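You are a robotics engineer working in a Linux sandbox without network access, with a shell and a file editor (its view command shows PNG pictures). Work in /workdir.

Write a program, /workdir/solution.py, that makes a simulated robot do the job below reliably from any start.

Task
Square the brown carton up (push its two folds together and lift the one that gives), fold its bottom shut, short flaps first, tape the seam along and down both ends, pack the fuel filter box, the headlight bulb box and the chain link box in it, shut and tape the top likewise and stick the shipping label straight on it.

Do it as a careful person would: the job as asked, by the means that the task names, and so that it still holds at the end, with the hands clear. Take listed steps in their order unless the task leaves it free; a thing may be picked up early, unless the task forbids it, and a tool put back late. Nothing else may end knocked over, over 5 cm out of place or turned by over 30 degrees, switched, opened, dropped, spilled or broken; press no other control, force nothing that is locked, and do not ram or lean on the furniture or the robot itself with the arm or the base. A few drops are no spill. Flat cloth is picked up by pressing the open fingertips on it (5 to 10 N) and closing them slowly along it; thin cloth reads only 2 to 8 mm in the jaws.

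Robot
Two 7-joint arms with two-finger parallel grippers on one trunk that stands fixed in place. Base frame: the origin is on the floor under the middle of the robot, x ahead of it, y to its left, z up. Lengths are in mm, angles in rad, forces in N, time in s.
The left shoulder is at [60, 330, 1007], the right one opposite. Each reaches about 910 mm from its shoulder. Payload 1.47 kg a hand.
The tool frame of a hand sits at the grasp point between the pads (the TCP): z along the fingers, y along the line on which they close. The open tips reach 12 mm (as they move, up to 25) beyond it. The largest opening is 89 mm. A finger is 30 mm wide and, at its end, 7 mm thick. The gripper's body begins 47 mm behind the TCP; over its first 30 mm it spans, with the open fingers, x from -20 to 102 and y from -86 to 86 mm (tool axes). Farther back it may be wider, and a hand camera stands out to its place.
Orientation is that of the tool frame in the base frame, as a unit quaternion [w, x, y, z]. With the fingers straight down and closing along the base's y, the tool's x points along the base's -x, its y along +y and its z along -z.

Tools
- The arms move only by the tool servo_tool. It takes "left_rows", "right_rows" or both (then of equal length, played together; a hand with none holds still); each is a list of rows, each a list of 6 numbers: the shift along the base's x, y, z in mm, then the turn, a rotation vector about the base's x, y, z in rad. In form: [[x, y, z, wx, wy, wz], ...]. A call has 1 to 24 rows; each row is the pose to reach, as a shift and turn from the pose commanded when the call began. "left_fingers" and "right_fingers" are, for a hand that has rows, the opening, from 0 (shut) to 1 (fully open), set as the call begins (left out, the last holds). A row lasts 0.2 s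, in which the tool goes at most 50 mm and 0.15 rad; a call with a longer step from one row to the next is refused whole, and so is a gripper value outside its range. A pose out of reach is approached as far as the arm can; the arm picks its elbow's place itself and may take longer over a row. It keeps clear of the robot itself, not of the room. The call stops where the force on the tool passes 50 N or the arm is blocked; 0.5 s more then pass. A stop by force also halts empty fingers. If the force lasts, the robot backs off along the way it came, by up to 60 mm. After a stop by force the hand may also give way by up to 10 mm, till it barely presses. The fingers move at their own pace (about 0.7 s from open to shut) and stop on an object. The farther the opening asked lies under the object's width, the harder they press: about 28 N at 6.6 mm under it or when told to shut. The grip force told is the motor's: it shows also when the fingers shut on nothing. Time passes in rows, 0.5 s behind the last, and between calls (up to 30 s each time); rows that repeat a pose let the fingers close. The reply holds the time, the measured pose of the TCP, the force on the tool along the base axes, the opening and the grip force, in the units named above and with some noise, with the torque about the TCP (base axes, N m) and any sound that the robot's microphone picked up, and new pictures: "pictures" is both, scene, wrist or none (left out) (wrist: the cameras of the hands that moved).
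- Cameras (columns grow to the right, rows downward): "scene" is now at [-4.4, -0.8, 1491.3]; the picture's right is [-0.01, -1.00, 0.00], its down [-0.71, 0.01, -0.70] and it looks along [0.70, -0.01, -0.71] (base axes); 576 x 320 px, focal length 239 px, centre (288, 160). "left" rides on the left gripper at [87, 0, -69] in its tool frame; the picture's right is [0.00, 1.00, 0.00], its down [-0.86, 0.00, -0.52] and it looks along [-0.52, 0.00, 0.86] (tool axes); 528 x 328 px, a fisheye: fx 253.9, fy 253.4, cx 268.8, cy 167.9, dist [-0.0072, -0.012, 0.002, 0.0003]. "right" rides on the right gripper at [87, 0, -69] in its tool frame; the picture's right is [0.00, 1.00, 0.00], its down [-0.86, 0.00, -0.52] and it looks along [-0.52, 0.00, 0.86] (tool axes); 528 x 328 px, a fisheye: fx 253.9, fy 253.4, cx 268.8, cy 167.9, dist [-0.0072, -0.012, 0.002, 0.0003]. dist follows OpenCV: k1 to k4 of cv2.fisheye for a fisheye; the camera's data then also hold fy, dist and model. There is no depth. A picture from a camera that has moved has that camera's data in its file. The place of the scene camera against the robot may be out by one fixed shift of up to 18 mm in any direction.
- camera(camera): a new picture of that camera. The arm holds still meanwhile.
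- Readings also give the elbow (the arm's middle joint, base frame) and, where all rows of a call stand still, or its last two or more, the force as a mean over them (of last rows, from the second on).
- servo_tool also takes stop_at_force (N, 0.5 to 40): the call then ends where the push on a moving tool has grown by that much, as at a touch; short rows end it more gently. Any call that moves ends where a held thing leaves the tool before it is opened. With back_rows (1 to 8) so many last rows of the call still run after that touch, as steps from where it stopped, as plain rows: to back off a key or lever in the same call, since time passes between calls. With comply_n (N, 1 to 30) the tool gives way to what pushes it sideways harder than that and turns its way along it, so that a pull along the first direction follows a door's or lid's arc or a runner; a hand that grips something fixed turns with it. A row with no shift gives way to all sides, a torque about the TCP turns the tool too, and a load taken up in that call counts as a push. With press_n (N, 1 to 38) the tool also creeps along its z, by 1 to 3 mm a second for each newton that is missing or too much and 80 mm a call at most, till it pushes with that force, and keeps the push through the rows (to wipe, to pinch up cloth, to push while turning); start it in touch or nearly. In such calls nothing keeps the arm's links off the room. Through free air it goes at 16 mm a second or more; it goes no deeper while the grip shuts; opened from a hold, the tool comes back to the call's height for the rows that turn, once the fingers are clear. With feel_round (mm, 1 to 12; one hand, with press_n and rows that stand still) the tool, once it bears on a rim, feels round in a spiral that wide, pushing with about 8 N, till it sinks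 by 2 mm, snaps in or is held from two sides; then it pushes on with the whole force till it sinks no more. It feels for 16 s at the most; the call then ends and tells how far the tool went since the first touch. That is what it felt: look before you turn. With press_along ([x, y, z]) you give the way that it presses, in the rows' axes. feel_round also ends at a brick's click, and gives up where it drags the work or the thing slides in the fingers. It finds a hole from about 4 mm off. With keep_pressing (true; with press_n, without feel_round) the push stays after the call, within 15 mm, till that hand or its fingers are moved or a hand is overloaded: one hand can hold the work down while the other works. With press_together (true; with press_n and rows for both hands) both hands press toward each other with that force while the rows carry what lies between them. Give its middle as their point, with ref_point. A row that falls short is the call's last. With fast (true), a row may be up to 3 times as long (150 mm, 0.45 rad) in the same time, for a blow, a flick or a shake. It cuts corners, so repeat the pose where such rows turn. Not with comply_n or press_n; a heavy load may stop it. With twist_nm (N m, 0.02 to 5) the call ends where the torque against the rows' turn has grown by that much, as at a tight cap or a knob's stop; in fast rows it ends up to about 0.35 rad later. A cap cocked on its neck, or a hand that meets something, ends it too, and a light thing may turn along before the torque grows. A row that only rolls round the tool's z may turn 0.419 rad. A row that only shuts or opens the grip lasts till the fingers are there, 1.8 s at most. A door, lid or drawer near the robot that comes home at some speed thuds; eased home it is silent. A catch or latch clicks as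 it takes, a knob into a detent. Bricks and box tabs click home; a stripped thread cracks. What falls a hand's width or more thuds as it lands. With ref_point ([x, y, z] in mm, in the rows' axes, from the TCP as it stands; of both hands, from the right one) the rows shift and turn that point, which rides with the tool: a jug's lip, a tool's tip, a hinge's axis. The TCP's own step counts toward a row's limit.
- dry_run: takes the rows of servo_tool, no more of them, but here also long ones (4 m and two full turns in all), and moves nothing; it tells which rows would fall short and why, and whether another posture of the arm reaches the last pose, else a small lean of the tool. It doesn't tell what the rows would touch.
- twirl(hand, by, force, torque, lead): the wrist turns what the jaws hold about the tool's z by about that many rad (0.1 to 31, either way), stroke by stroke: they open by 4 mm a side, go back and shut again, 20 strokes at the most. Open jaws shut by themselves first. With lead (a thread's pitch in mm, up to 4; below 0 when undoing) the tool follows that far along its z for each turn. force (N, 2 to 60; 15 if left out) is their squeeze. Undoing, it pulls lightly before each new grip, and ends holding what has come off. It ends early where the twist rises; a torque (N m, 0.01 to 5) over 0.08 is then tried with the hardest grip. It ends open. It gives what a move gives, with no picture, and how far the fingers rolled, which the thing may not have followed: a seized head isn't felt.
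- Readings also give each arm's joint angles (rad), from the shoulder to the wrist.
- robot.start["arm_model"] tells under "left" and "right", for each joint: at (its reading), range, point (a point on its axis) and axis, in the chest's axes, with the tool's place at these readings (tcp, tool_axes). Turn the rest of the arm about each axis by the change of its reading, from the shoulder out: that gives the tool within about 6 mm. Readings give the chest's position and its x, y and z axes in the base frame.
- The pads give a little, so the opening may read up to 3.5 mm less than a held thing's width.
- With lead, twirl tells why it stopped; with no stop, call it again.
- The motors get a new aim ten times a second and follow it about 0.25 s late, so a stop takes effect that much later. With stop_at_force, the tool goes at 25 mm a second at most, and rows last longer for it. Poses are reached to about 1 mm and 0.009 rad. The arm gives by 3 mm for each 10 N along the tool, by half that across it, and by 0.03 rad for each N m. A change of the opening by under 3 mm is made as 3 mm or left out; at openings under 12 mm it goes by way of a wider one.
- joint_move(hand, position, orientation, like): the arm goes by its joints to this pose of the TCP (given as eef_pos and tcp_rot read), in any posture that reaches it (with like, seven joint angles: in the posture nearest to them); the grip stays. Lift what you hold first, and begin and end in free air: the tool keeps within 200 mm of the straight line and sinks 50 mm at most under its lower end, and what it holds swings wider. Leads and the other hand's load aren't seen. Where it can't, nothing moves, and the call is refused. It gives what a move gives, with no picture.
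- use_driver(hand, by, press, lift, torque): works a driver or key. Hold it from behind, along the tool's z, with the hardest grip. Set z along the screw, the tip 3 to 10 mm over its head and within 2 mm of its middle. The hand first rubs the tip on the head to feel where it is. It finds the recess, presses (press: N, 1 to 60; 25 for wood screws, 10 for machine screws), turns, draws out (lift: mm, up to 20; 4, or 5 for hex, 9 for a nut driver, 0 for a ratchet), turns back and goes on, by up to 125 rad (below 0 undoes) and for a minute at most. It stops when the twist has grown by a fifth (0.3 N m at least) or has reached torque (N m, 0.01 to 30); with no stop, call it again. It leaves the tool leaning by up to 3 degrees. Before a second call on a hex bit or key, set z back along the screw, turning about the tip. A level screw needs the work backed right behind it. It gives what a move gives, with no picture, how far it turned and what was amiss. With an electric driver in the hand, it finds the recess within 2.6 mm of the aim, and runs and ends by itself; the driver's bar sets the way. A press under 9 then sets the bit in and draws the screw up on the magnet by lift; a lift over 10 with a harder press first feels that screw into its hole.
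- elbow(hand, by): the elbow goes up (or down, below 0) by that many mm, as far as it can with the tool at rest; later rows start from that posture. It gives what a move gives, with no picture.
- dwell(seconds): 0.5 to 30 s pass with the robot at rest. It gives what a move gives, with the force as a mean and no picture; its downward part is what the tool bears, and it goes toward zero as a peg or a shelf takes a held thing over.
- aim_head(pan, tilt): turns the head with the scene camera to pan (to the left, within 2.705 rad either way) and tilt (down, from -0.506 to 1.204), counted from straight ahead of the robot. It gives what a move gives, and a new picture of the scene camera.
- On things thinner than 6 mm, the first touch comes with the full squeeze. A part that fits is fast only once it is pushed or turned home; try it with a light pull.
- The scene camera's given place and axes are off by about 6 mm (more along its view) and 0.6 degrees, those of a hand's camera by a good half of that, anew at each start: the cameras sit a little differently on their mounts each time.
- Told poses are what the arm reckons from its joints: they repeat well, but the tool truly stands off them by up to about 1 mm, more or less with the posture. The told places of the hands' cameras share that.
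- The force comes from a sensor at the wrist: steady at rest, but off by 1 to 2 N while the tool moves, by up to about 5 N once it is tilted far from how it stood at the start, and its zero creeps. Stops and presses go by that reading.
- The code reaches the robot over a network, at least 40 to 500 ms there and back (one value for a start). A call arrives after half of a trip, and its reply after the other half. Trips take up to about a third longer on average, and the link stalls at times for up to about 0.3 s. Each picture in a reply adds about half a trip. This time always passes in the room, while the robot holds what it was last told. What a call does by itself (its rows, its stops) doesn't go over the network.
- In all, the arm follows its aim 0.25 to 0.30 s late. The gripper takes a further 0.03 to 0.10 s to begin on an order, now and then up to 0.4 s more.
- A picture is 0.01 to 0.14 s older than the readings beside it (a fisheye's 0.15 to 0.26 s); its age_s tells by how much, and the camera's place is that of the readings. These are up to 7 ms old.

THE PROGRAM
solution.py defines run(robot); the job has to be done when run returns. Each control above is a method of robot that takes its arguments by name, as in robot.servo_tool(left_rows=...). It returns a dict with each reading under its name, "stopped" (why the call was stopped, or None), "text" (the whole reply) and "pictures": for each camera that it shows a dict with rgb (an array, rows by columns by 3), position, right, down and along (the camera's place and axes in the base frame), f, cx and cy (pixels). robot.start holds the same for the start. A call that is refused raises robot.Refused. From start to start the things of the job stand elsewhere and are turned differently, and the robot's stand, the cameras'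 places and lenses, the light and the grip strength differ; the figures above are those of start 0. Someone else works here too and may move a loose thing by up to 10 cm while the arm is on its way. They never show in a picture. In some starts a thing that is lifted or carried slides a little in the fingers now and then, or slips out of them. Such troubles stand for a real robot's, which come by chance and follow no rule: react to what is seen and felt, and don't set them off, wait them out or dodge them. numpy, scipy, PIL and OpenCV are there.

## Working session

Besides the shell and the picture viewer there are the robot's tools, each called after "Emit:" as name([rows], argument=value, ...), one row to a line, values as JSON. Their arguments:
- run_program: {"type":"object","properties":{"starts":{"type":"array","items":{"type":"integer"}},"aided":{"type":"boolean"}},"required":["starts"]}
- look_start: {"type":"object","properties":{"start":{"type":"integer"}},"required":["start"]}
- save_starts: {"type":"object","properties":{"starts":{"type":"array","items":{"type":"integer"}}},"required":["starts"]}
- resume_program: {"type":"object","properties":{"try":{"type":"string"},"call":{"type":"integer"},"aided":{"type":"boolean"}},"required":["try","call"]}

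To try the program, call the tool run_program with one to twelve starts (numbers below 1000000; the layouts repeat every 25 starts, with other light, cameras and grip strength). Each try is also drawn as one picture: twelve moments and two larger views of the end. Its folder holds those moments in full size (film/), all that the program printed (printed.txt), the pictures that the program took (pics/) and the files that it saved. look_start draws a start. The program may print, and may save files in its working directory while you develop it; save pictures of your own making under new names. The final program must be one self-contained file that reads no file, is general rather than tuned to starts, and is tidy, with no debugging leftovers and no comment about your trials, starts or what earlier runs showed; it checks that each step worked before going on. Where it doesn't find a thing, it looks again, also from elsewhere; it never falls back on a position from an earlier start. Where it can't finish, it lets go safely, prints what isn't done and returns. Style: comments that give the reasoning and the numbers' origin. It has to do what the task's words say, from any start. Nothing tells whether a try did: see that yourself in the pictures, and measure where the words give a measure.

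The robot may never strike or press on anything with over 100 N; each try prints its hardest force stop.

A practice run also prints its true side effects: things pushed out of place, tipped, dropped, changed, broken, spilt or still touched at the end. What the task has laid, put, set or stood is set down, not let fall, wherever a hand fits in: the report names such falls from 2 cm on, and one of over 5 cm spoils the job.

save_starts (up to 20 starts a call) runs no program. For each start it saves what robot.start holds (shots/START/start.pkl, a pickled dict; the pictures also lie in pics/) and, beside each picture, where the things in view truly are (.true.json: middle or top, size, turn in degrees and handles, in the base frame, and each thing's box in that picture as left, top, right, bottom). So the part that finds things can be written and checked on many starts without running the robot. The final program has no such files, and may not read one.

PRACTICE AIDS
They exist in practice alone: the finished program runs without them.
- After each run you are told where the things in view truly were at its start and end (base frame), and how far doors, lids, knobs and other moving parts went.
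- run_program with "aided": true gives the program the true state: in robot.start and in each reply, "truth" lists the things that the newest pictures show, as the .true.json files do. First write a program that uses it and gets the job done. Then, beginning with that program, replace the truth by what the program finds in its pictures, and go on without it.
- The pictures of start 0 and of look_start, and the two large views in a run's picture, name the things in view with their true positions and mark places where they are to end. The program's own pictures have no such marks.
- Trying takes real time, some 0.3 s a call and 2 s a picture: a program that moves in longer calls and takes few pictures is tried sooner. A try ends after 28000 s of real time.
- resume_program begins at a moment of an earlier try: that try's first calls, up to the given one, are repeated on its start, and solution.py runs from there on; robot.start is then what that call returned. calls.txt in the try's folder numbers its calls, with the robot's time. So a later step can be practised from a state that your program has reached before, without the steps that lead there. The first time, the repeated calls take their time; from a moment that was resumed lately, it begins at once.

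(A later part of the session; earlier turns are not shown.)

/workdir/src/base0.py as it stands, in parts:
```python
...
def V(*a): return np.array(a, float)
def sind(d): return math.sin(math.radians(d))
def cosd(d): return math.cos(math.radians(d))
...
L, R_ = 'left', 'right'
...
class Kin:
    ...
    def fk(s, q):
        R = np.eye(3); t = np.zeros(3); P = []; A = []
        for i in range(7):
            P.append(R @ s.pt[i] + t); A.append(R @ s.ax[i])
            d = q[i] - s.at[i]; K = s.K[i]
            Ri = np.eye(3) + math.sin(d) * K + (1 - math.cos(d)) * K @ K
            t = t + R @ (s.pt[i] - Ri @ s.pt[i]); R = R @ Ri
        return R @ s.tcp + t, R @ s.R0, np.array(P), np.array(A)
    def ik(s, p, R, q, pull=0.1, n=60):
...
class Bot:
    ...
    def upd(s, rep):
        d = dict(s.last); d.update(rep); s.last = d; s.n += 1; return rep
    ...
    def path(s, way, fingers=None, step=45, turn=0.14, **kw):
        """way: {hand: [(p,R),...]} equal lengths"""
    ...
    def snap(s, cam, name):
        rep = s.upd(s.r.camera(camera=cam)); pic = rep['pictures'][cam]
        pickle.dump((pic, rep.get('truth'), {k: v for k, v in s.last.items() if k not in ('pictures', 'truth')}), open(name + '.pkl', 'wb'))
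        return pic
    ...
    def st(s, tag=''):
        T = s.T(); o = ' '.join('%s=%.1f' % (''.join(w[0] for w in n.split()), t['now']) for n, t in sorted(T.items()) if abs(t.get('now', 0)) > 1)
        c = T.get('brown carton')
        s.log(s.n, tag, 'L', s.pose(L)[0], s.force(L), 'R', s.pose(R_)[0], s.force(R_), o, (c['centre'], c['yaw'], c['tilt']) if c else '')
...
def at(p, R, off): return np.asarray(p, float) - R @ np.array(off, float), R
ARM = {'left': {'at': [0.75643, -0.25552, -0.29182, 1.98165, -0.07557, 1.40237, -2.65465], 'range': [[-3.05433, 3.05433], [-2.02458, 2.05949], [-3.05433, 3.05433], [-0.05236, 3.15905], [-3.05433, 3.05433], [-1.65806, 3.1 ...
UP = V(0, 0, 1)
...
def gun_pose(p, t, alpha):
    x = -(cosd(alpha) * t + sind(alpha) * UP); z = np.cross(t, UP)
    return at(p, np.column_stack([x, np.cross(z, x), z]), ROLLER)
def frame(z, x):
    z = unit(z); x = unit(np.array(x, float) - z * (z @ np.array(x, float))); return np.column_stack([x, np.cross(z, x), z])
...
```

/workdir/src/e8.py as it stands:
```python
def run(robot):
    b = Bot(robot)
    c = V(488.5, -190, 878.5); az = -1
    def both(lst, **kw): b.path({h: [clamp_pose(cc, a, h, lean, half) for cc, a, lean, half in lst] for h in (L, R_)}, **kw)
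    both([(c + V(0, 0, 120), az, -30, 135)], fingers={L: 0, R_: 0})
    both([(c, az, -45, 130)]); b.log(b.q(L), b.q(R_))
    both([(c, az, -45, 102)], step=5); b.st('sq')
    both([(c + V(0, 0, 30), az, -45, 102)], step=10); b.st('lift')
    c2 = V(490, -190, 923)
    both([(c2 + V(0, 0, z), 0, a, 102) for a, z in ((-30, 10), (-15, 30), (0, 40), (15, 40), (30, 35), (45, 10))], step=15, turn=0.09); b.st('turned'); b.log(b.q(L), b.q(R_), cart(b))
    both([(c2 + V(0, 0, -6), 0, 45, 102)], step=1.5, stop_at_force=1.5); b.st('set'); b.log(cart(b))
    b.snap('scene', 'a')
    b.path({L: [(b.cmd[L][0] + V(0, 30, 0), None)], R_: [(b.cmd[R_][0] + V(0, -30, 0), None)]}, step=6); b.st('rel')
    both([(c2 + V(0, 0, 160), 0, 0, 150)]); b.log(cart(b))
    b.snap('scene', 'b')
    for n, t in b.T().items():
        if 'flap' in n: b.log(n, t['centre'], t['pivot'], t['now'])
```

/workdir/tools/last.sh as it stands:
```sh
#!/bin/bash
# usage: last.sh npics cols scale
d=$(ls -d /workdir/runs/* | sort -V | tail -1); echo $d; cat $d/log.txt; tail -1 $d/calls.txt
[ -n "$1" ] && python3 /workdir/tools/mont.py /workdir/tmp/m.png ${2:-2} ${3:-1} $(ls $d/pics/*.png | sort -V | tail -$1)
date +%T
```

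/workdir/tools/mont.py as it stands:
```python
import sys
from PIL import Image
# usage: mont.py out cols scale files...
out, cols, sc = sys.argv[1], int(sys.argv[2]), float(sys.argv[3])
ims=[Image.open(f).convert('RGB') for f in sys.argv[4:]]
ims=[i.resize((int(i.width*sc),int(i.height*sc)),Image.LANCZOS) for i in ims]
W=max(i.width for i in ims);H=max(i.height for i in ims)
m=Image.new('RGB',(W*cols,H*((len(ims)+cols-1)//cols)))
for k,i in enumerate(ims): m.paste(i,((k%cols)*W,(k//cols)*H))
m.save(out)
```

Emit:
resume_program(try="012_start2", call=45, aided=true)

```text
start 2: the program ran to its end; ended at 94 s after 10 calls; force stops 0; side effects: none; picture: runs/014_start2/film.png
truly, at the start (base frame, mm): brown carton middle [550.0, -185.0, 802.0], turned -90.0 degrees; fuel filter box middle [477.0, 179.0, 822.0], turned -147.0 degrees; brown carton inside top [508.0, -185.0, 878.0], turned -90.0 degrees; headlight bulb box middle [433.0, 63.0, 820.0], turned -59.0 degrees; chain link box middle [627.0, 164.0, 814.0], turned -51.0 degrees; shipping label middle [622.0, 40.0, 875.0], turned -90.0 degrees; brown carton left bottom flap middle [468.0, -155.0, 808.0], turned to 0.0 degrees (shut 90.0, open 0.0); brown carton front bottom flap middle [464.0, -185.0, 802.0], turned to 0.0 degrees (shut 90.0, open 0.0); brown carton back bottom flap middle [464.0, -335.0, 811.0], turned to 0.0 degrees (shut 90.0, open 0.0); brown carton left wall middle [550.0, -155.0, 808.0], turned to 2.0 degrees (shut 90.0, open 0.0); brown carton back wall middle [550.0, -335.0, 811.0], turned to 178.0 degrees (shut 90.0, open 0.0); brown carton left top flap middle [632.0, -155.0, 808.0], turned to 0.0 degrees (shut 90.0, open 0.0); label stand middle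 [640.0, 40.0, 837.0], turned -90.0 degrees; brown carton front top flap middle [636.0, -185.0, 802.0], turned to 0.0 degrees (shut 90.0, open 0.0); brown carton back top flap middle [636.0, -335.0, 811.0], turned to 0.0 degrees (shut 90.0, open 0.0)
truly, at the end (base frame, mm): brown carton middle [415.0, -189.0, 924.0], turned -90.0 degrees; fuel filter box middle [477.0, 179.0, 822.0], turned -147.0 degrees; brown carton inside top [492.0, -189.0, 966.0], turned -90.0 degrees; headlight bulb box middle [433.0, 63.0, 820.0], turned -59.0 degrees; chain link box middle [627.0, 164.0, 814.0], turned -51.0 degrees; shipping label middle [622.0, 40.0, 875.0], turned -90.0 degrees; brown carton left bottom flap middle [492.0, -84.0, 1006.0], turned to 0.0 degrees (shut 90.0, open 0.0); brown carton right bottom flap middle [492.0, -297.0, 1006.0], turned to 0.0 degrees (shut 90.0, open 0.0); brown carton left wall middle [492.0, -84.0, 924.0], turned to 88.6 degrees (shut 90.0, open 0.0); brown carton right wall middle [492.0, -297.0, 924.0], turned to 88.6 degrees (shut 90.0, open 0.0); brown carton front bottom flap middle [415.0, -189.0, 1010.0], turned to 0.3 degrees (shut 90.0, open 0.0); brown carton back bottom flap middle [569.0, -192.0, 1010.0], turned to 0.0 degrees (shut 90.0, open 0.0); brown carton back wall middle [569.0, -192.0, 924.0], turned to 91.4 degrees (shut 90.0, open 0.0); brown carton left top flap middle [492.0, -85.0, 842.0], turned to 1.2 degrees (shut 90.0, open 0.0); brown carton right top flap middle [492.0, -297.0, 842.0], turned to -0.0 degrees (shut 90.0, open 0.0); label stand middle [640.0, 40.0, 837.0], turned -90.0 degrees
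truly, parts that move: brown carton left bottom flap turns from 90 (shut) to 0 (open) degrees: 0 at the start, 0 to 0 on the way, 0 at the end; brown carton front bottom flap turns from 90 (shut) to 0 (open) degrees: 0 at the start, 0 to 0.3 on the way, 0.3 at the end; brown carton back bottom flap turns from 90 (shut) to 0 (open) degrees: 0 at the start, 0 to 0 on the way, 0 at the end; brown carton left wall turns from 90 (shut) to 0 (open) degrees: 2 at the start, 2 to 88.6 on the way, 88.6 at the end; brown carton back wall turns from 90 (shut) to 0 (open) degrees: 178 at the start, 91.4 to 178 on the way, 91.4 at the end; brown carton left top flap turns from 90 (shut) to 0 (open) degrees: 0 at the start, 0 to 1.3 on the way, 1.2 at the end; brown carton front top flap turns from 90 (shut) to 0 (open) degrees: 0 at the start, 0 to 0.3 on the way, 0.3 at the end; brown carton back top flap turns from 90 (shut) to 0 (open) degrees: 0 at the start, -1.2 to 0 on the way, -1.1 at the end
```

```bash
cd /workdir; tools/last.sh 2 2 1.1
```

```text
/workdir/runs/014_start2
[ 0.3  0.2  0.4  2.3  2.5  0.4 -2.2] [ 0.1 -0.  -0.5  2.6  1.4  1.  -1.8]
3 sq L [483.1 -61.3 887.3] [-0.4  6.4  1.6] R [ 477.9 -317.6  888. ] [-1.7 -6.3  0.8] btf=-1.2 bw=93.0 ltf=1.3 lw=87.0 rw=87.0 ([490.0, -187.0, 802.0], -91.0, 0)
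4 lift L [482.7 -60.8 915.7] [-0.1  5.9 -0.7] R [ 477.6 -317.3  917.5] [-1.3 -6.7  0.8] btf=-1.2 bw=92.8 ltf=1.3 lw=87.2 rw=87.2 ([490.0, -187.0, 831.0], -91.0, 1)
5 turned L [501.3 -61.5 941. ] [-0.6  8.2 -0.4] R [ 499.2 -319.1  941.9] [-0.1 -8.5 -0.3] btf=-1.2 bw=91.4 ltf=1.2 lw=88.6 rw=88.6 ([415.0, -189.0, 932.0], -90.0, 90)
[0.  0.6 0.5 1.6 0.8 1.3 0.5] [-0.   0.6 -0.4  1.5  0.7  2.  -0.1] {'lw': ([492.0, -84.0, 932.0], 88.6), 'rw': ([492.0, -297.0, 932.0], 88.6), 'bw': ([569.0, -192.0, 931.0], 91.4)}
6 set L [500.9 -61.2 933.5] [-0.5  1.  -0.2] R [ 499.  -319.   934.6] [-0.2 -1.2 -0.1] btf=-1.1 bw=91.4 ltf=1.2 lw=88.6 rw=88.6 ([415.0, -189.0, 924.0], -90.0, 90)
{'lw': ([492.0, -84.0, 924.0], 88.6), 'rw': ([492.0, -297.0, 924.0], 88.6), 'bw': ([569.0, -192.0, 924.0], 91.4)}
8 rel L [500.9 -31.1 933.3] [ 0.2 -0.4  0.1] R [ 499.3 -349.4  934.6] [-0.2  0.3  0.4] bw=91.4 ltf=1.2 lw=88.6 rw=88.6 ([415.0, -189.0, 924.0], -90.0, 90)
{'lw': ([492.0, -84.0, 924.0], 88.6), 'rw': ([492.0, -297.0, 924.0], 88.6), 'bw': ([569.0, -192.0, 924.0], 91.4)}
left bottom flap [492.0, -84.0, 1006.0] [492.0, -84.0, 968.0] 0.0
right bottom flap [492.0, -297.0, 1006.0] [492.0, -297.0, 968.0] 0.0
front bottom flap [415.0, -189.0, 1010.0] [415.0, -189.0, 972.0] 0.3
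back bottom flap [569.0, -192.0, 1010.0] [569.0, -192.0, 972.0] 0.0
left top flap [492.0, -85.0, 842.0] [492.0, -84.0, 880.0] 1.2
right top flap [492.0, -297.0, 842.0] [492.0, -297.0, 880.0] -0.0
55 93.5 s camera
00:24:57
```

View /workdir/tmp/m.png

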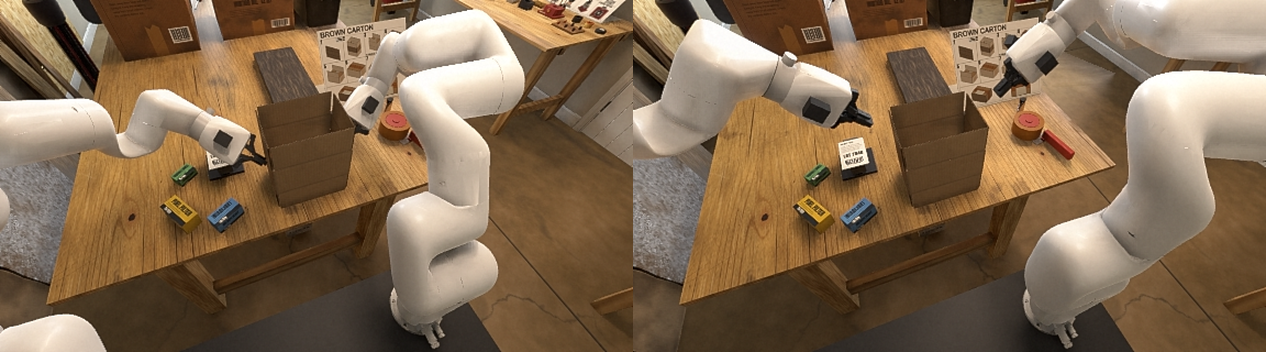

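```bash
cd /workdir
cat >> src/base0.py <<'E'
def flap_pose(hinge, inw, phi, tilt, r1, w=15, flat=False, dig=0, xdir=None):
    """closed finger rolling on the outside of a flap"""
    d = cosd(phi) * UP + sind(phi) * inw; n = sind(phi) * UP - cosd(phi) * inw
    z = sind(tilt) * inw - cosd(tilt) * UP; lead = cosd(tilt) * inw + sind(tilt) * UP
    R = frame(z, lead if xdir is None else xdir)
    if phi < 90 - tilt: tip = hinge + r1 * d - w * lead
    else: tip = hinge + (r1 - 2 * w) * d + w * lead
    return at(tip + n * (1.8 - dig), R, [0, 0, 24.6])
E
cat > src/e9.py <<'E'
def run(robot):
    b = Bot(robot)
    c = V(492, -190.5, 924); e = V(0, 1, 0)
    def sf(phis, **kw):
        b.path({h: [flap_pose(c + s * 106.7 * e + 44 * UP, -s * e, p, 35, 68) for p in phis] for h, s in ((L, 1), (R_, -1))}, **kw)
    sf([-20])
    cur = -20
    for top in (20, 60, 90, 120, 140):
        sf(np.arange(cur + 10, top + 1, 10)); b.st('fold %d' % top)
        if top == 140: b.snap('scene', 'a')
        cur = max(-10, top - 70)
        sf(np.arange(top - 10, cur - 1, -10)); b.st('rel')
    b.upd(robot.dwell(seconds=20)); b.st('wait')
    b.snap('scene', 'b')
E
cat src/base0.py src/e9.py > solution.py
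```

```text
(no output)
```

Emit:
resume_program(try="014_start2", call=55, aided=true)

```text
start 2: the program ran to its end; ended at 140 s after 14 calls; force stops 0; side effects: none; picture: runs/015_start2/film.png
truly, at the start (base frame, mm): brown carton middle [550.0, -185.0, 802.0], turned -90.0 degrees; fuel filter box middle [477.0, 179.0, 822.0], turned -147.0 degrees; brown carton inside top [508.0, -185.0, 878.0], turned -90.0 degrees; headlight bulb box middle [433.0, 63.0, 820.0], turned -59.0 degrees; chain link box middle [627.0, 164.0, 814.0], turned -51.0 degrees; shipping label middle [622.0, 40.0, 875.0], turned -90.0 degrees; brown carton left bottom flap middle [468.0, -155.0, 808.0], turned to 0.0 degrees (shut 90.0, open 0.0); brown carton front bottom flap middle [464.0, -185.0, 802.0], turned to 0.0 degrees (shut 90.0, open 0.0); brown carton back bottom flap middle [464.0, -335.0, 811.0], turned to 0.0 degrees (shut 90.0, open 0.0); brown carton left wall middle [550.0, -155.0, 808.0], turned to 2.0 degrees (shut 90.0, open 0.0); brown carton back wall middle [550.0, -335.0, 811.0], turned to 178.0 degrees (shut 90.0, open 0.0); brown carton left top flap middle [632.0, -155.0, 808.0], turned to 0.0 degrees (shut 90.0, open 0.0); label stand middle [640.0, 40.0, 837.0], turned -90.0 degrees; brown carton front top flap middle [636.0, -185.0, 802.0], turned to 0.0 degrees (shut 90.0, open 0.0); brown carton back top flap middle [636.0, -335.0, 811.0], turned to 0.0 degrees (shut 90.0, open 0.0)
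truly, at the end (base frame, mm): brown carton middle [415.0, -187.0, 924.0], turned -92.0 degrees; fuel filter box middle [477.0, 179.0, 822.0], turned -147.0 degrees; brown carton inside top [492.0, -190.0, 966.0], turned -92.0 degrees; headlight bulb box middle [433.0, 63.0, 820.0], turned -59.0 degrees; chain link box middle [627.0, 164.0, 814.0], turned -51.0 degrees; shipping label middle [622.0, 40.0, 875.0], turned -90.0 degrees; brown carton left bottom flap middle [494.0, -120.0, 980.0], turned to 71.3 degrees (shut 90.0, open 0.0); brown carton right bottom flap middle [490.0, -261.0, 980.0], turned to 72.4 degrees (shut 90.0, open 0.0); brown carton left wall middle [495.0, -84.0, 924.0], turned to 89.1 degrees (shut 90.0, open 0.0); brown carton right wall middle [489.0, -297.0, 924.0], turned to 89.1 degrees (shut 90.0, open 0.0); brown carton back bottom flap middle [569.0, -194.0, 1010.0], turned to 0.0 degrees (shut 90.0, open 0.0); brown carton front bottom flap middle [415.0, -187.0, 1010.0], turned to 0.3 degrees (shut 90.0, open 0.0); brown carton back wall middle [569.0, -194.0, 924.0], turned to 90.9 degrees (shut 90.0, open 0.0); brown carton left top flap middle [495.0, -85.0, 842.0], turned to 1.2 degrees (shut 90.0, open 0.0); brown carton front top flap middle [416.0, -187.0, 838.0], turned to 1.6 degrees (shut 90.0, open 0.0); brown carton back top flap middle [569.0, -194.0, 838.0], turned to 0.1 degrees (shut 90.0, open 0.0)
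truly, parts that move: brown carton left bottom flap turns from 90 (shut) to 0 (open) degrees: 0 at the start, 0 to 135.8 on the way, 71.3 at the end; brown carton front bottom flap turns from 90 (shut) to 0 (open) degrees: 0 at the start, 0 to 0.3 on the way, 0.3 at the end; brown carton back bottom flap turns from 90 (shut) to 0 (open) degrees: 0 at the start, 0 to 0 on the way, 0 at the end; brown carton left wall turns from 90 (shut) to 0 (open) degrees: 2 at the start, 2 to 89.3 on the way, 89.1 at the end; brown carton back wall turns from 90 (shut) to 0 (open) degrees: 178 at the start, 90.7 to 178 on the way, 90.9 at the end; brown carton left top flap turns from 90 (shut) to 0 (open) degrees: 0 at the start, 0 to 1.3 on the way, 1.2 at the end; brown carton front top flap turns from 90 (shut) to 0 (open) degrees: 0 at the start, 0 to 1.7 on the way, 1.6 at the end; brown carton back top flap turns from 90 (shut) to 0 (open) degrees: 0 at the start, -1.2 to 0.1 on the way, 0.1 at the end
```

```bash
cd /workdir; tools/last.sh 2 2 1.1
```

```text
/workdir/runs/015_start2
2 fold 20 L [ 492.2  -77.  1044.2] [-0.5  4.2  0.6] R [ 492.2 -304.1 1044.6] [ 0.1 -4.1  0.8] bw=91.4 lbf=18.4 ltf=1.2 lw=88.7 rbf=17.1 rw=88.7 ([416.0, -188.0, 924.0], -91.0, 90)
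3 rel L [ 491.7  -43.8 1045.4] [-0.5  0.1 -0.2] R [ 492.2 -336.5 1046.2] [-0.4 -0.3  0. ] bw=91.5 lbf=5.4 ltf=1.2 lw=88.5 rbf=4.0 rw=88.5 ([415.0, -188.0, 924.0], -90.0, 90)
4 fold 60 L [ 492.2 -111.8 1019.4] [-0.7  5.1  3.2] R [ 492.8 -268.1 1019.5] [ 0.4 -3.5  3.8] bw=90.8 lbf=55.8 ltf=1.2 lw=89.2 rbf=55.2 rw=89.2 ([416.0, -187.0, 924.0], -92.0, 90)
5 rel L [ 491.3  -43.7 1046.3] [-0.2 -0.2  0.1] R [ 492.2 -337.1 1045.8] [-0.5 -0.2  0.4] bw=91.0 ftf=1.2 lbf=26.0 ltf=1.2 lw=89.0 rbf=25.7 rw=89.0 ([415.0, -187.0, 924.0], -91.0, 90)
6 fold 90 L [ 492.1 -120.1 1001.9] [-0.6  2.8  4.3] R [ 493.2 -260.8 1001.6] [ 1.  -1.9  5.3] bw=90.8 lbf=85.5 ltf=1.2 lw=89.2 rbf=85.5 rw=89.2 ([416.0, -187.0, 924.0], -92.0, 90)
7 rel L [ 490.7  -78.7 1044.1] [-0.2 -0.2  0.1] R [ 492.1 -302.1 1044. ] [-0.3 -0.5  0.2] bw=90.7 ftf=1.6 lbf=42.2 ltf=1.2 lw=89.3 rbf=42.5 rw=89.3 ([415.0, -187.0, 924.0], -92.0, 90)
8 fold 120 L [ 491.8 -117.3  982.9] [-0.2  0.1  5.3] R [ 492.3 -263.7  981.5] [ 0.5 -0.3  5.2] bw=90.8 lbf=114.4 ltf=1.2 lw=89.2 rbf=116.6 rw=89.2 ([415.0, -188.0, 924.0], -92.0, 90)
9 rel L [ 491.6 -107.9 1023.9] [-0.1  0.   0. ] R [ 492.4 -272.6 1024.6] [-0.4 -0.2  0.2] bw=90.9 ftf=1.7 lbf=58.5 ltf=1.2 lw=89.1 rbf=59.9 rw=89.1 ([415.0, -187.0, 924.0], -92.0, 90)
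10 fold 140 L [ 491.8 -109.5  971.2] [ 0.8 -2.6  4. ] R [ 491.7 -271.5  970.1] [-1.   1.6  4.1] bw=90.8 lbf=135.7 ltf=1.2 lw=89.2 rbf=137.3 rw=89.2 ([415.0, -188.0, 924.0], -92.0, 90)
12 rel L [ 492.2 -116.6 1011.1] [-0.3 -0.2 -0.1] R [ 492.5 -263.4 1011.6] [-0.4 -0.3  0.2] bw=90.9 ftf=1.6 lbf=71.4 ltf=1.2 lw=89.1 rbf=72.4 rw=89.1 ([415.0, -187.0, 924.0], -92.0, 90)
13 wait L [ 491.8 -117.  1011.3] [-0.4  0.  -0.1] R [ 492.4 -263.1 1011.4] [-0.5 -0.2  0.1] bw=90.9 ftf=1.6 lbf=71.3 ltf=1.2 lw=89.1 rbf=72.4 rw=89.1 ([415.0, -187.0, 924.0], -92.0, 90)
69 140.2 s camera
00:27:32
```

View /workdir/tmp/m.png

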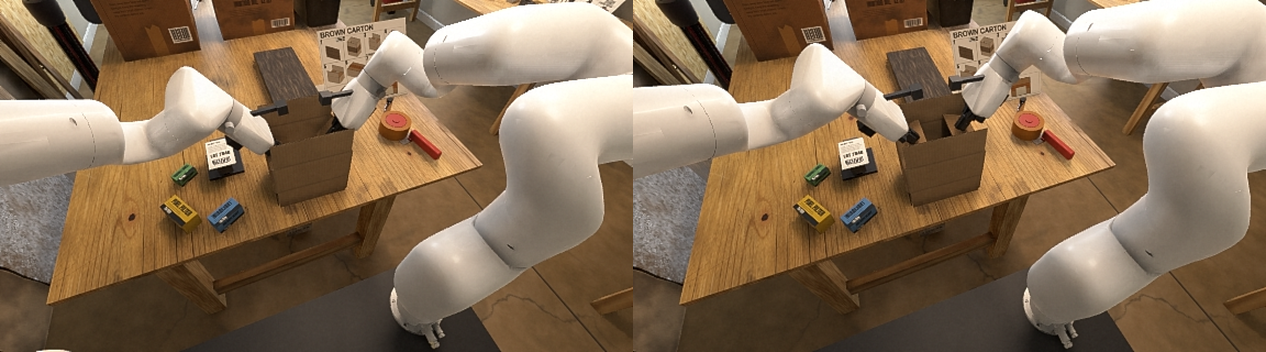

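```bash
cd /workdir
cd tools; cat > ikscan.py <<'E'
from vis import *
K={h:Kin(ARM[h],V(0,0,1007)) for h in (L,R_)}
def track(h,poses,q):
    k=K[h]; qs=[];em=0;sm=9
    for i,(p,R) in enumerate(poses):
        q,e=k.ik(p,R,q,pull=0.2,n=60 if i==0 else 20); qs.append(q); em=max(em,e)
        p1,R1,P,A=k.fk(q); J=np.vstack([np.cross(A,p1-P).T/300,A.T]); sm=min(sm,np.linalg.svd(J)[1][-1])
    qs=np.array(qs); mg=np.minimum(qs-k.rng[:,0],k.rng[:,1]-qs).min()
    return qs,em,sm,mg
if __name__=='__main__':
  for c in (V(440,-260,0),V(490,-190,0),V(540,-100,0)):
    for top in (900,974):
      for az in (0,15,30,45,60,90):
        t=V(-sind(az),cosd(az),0)
        P=[gun_pose(c+s*t+UP*(top+z),t,a) for s,z,a in [(-130,-50,105),(-121,0,105),(-100,12,100),(-50,12,85),(0,12,70),(50,12,55),(100,12,40),(121,0,35),(121,-50,35),(121,-50,60)]]
        o=[]
        for q0 in ([0,0,0,2,1.6,1.2,0.7],[0,0,0,2,-0.8,-1,-2.5],[0,0,0,2,-0.8,-1,2.8]):
            qs,em,sm,mg=track(R_,P,q0); o.append('e%3.0f s%.2f m%.2f J3 %.1f J4 %.1f J5 %4.1f..%4.1f'%(em,sm,mg,abs(qs[:,2]).max(),qs[:,3].max(),qs[:,4].min(),qs[:,4].max()))
        print(c[:2],top,az,o[0], o[1][:16], o[2][:16])
E
python3 ikscan.py
```

```text
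[ 440. -260.] 900 0 e  0 s0.25 m0.20 J3 1.7 J4 3.0 J5  2.3.. 2.8 e  0 s0.15 m0.03 e182 s0.17 m0.00
[ 440. -260.] 900 15 e  0 s0.26 m0.27 J3 1.7 J4 2.9 J5  2.0.. 2.8 e  0 s0.17 m0.07 e  0 s0.18 m0.06
[ 440. -260.] 900 30 e  0 s0.24 m0.15 J3 1.8 J4 3.0 J5  1.8.. 2.9 e 29 s0.16 m0.00 e244 s0.19 m0.00
[ 440. -260.] 900 45 e 72 s0.16 m0.00 J3 2.0 J4 3.2 J5  1.7.. 3.1 e495 s0.17 m0.00 e400 s0.17 m0.00
[ 440. -260.] 900 60 e469 s0.20 m0.00 J3 2.3 J4 3.2 J5 -0.5.. 1.6 e172 s0.16 m0.00 e379 s0.20 m0.00
[ 440. -260.] 900 90 e  0 s0.36 m0.24 J3 0.1 J4 2.9 J5  0.5.. 1.4 e 61 s0.01 m0.00 e547 s0.06 m0.00
[ 440. -260.] 974 0 e  0 s0.22 m0.31 J3 1.6 J4 2.9 J5  2.1.. 2.7 e  0 s0.08 m0.23 e  0 s0.21 m0.18
[ 440. -260.] 974 15 e  0 s0.25 m0.35 J3 1.5 J4 2.8 J5  1.9.. 2.7 e  0 s0.15 m0.23 e309 s0.20 m0.00
[ 440. -260.] 974 30 e  0 s0.25 m0.30 J3 1.4 J4 2.9 J5  1.8.. 2.8 e  0 s0.19 m0.07 e335 s0.19 m0.00
[ 440. -260.] 974 45 e  0 s0.23 m0.09 J3 1.1 J4 3.1 J5  1.7.. 2.9 e108 s0.17 m0.00 e383 s0.14 m0.00
[ 440. -260.] 974 60 e274 s0.20 m0.00 J3 0.6 J4 3.2 J5  0.1.. 1.6 e 27 s0.19 m0.00 e442 s0.21 m0.00
[ 440. -260.] 974 90 e  0 s0.35 m0.32 J3 0.1 J4 2.8 J5  0.6.. 1.5 e 66 s0.07 m0.00 e1080 s0.03 m0.0
[ 490. -190.] 900 0 e  0 s0.28 m0.24 J3 1.7 J4 2.9 J5  2.7.. 2.8 e  0 s0.20 m0.18 e 99 s0.18 m0.00
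[ 490. -190.] 900 15 e  0 s0.28 m0.24 J3 1.7 J4 2.7 J5  2.3.. 2.8 e  0 s0.21 m0.20 e  0 s0.22 m0.24
[ 490. -190.] 900 30 e  0 s0.28 m0.16 J3 1.7 J4 2.7 J5  2.0.. 2.9 e  0 s0.20 m0.21 e  0 s0.20 m0.21
[ 490. -190.] 900 45 e 19 s0.27 m0.00 J3 1.8 J4 3.0 J5  1.8.. 3.1 e  3 s0.21 m0.00 e298 s0.22 m0.00
[ 490. -190.] 900 60 e 95 s0.21 m0.00 J3 0.6 J4 3.2 J5  1.7.. 2.8 e1213 s0.15 m0.0 e391 s0.18 m0.00
[ 490. -190.] 900 90 e  0 s0.28 m0.13 J3 0.1 J4 3.0 J5  1.0.. 1.5 e 81 s0.07 m0.01 e639 s0.00 m0.00
[ 490. -190.] 974 0 e  0 s0.25 m0.33 J3 1.6 J4 2.8 J5  2.6.. 2.7 e  0 s0.20 m0.24 e  0 s0.20 m0.19
[ 490. -190.] 974 15 e  0 s0.25 m0.34 J3 1.5 J4 2.6 J5  2.2.. 2.7 e  0 s0.18 m0.33 e259 s0.21 m0.00
[ 490. -190.] 974 30 e  0 s0.25 m0.32 J3 1.5 J4 2.6 J5  2.0.. 2.7 e  0 s0.23 m0.32 e  0 s0.09 m0.21
[ 490. -190.] 974 45 e  0 s0.25 m0.18 J3 1.3 J4 2.9 J5  1.8.. 2.9 e  0 s0.20 m0.12 e372 s0.20 m0.00
[ 490. -190.] 974 60 e  0 s0.20 m0.06 J3 0.4 J4 3.1 J5  1.7.. 2.8 e 82 s0.15 m0.00 e455 s0.16 m0.00
[ 490. -190.] 974 90 e  0 s0.29 m0.18 J3 0.1 J4 3.0 J5  1.0.. 1.5 e 87 s0.05 m0.00 e710 s0.04 m0.00
[ 540. -100.] 900 0 e 71 s0.17 m0.00 J3 1.8 J4 2.7 J5  2.6.. 3.1 e598 s0.16 m0.00 e  0 s0.17 m0.19
[ 540. -100.] 900 15 e 10 s0.20 m0.00 J3 1.7 J4 2.6 J5  2.3.. 3.1 e213 s0.29 m0.00 e  0 s0.15 m0.30
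[ 540. -100.] 900 30 e  2 s0.28 m0.00 J3 1.6 J4 2.5 J5  2.3.. 3.1 e250 s0.29 m0.00 e  0 s0.20 m0.27
[ 540. -100.] 900 45 e 94 s0.29 m0.00 J3 1.7 J4 2.7 J5  2.0.. 3.1 e299 s0.29 m0.00 e237 s0.13 m0.00
[ 540. -100.] 900 60 e  0 s0.30 m0.06 J3 0.2 J4 2.9 J5  1.8.. 3.0 e306 s0.19 m0.00 e408 s0.19 m0.00
[ 540. -100.] 900 90 e  0 s0.22 m0.13 J3 0.0 J4 3.0 J5  1.5.. 1.6 e294 s0.03 m0.00 e676 s0.05 m0.00
[ 540. -100.] 974 0 e  0 s0.14 m0.21 J3 1.8 J4 2.6 J5  2.7.. 2.8 e  0 s0.21 m0.20 e  0 s0.14 m0.31
[ 540. -100.] 974 15 e  0 s0.24 m0.27 J3 1.6 J4 2.5 J5  2.6.. 2.8 e  0 s0.16 m0.31 e191 s0.22 m0.00
[ 540. -100.] 974 30 e  0 s0.24 m0.22 J3 1.5 J4 2.3 J5  2.2.. 2.8 e  0 s0.23 m0.26 e  0 s0.24 m0.33
[ 540. -100.] 974 45 e  0 s0.26 m0.20 J3 1.4 J4 2.6 J5  1.9.. 2.9 e  0 s0.26 m0.13 e339 s0.12 m0.00
[ 540. -100.] 974 60 e  0 s0.27 m0.14 J3 0.4 J4 2.8 J5  1.8.. 2.9 e  9 s0.16 m0.00 e481 s0.16 m0.00
[ 540. -100.] 974 90 e  0 s0.20 m0.15 J3 0.0 J4 3.0 J5  1.5.. 1.6 e233 s0.02 m0.00 e730 s0.07 m0.00
```

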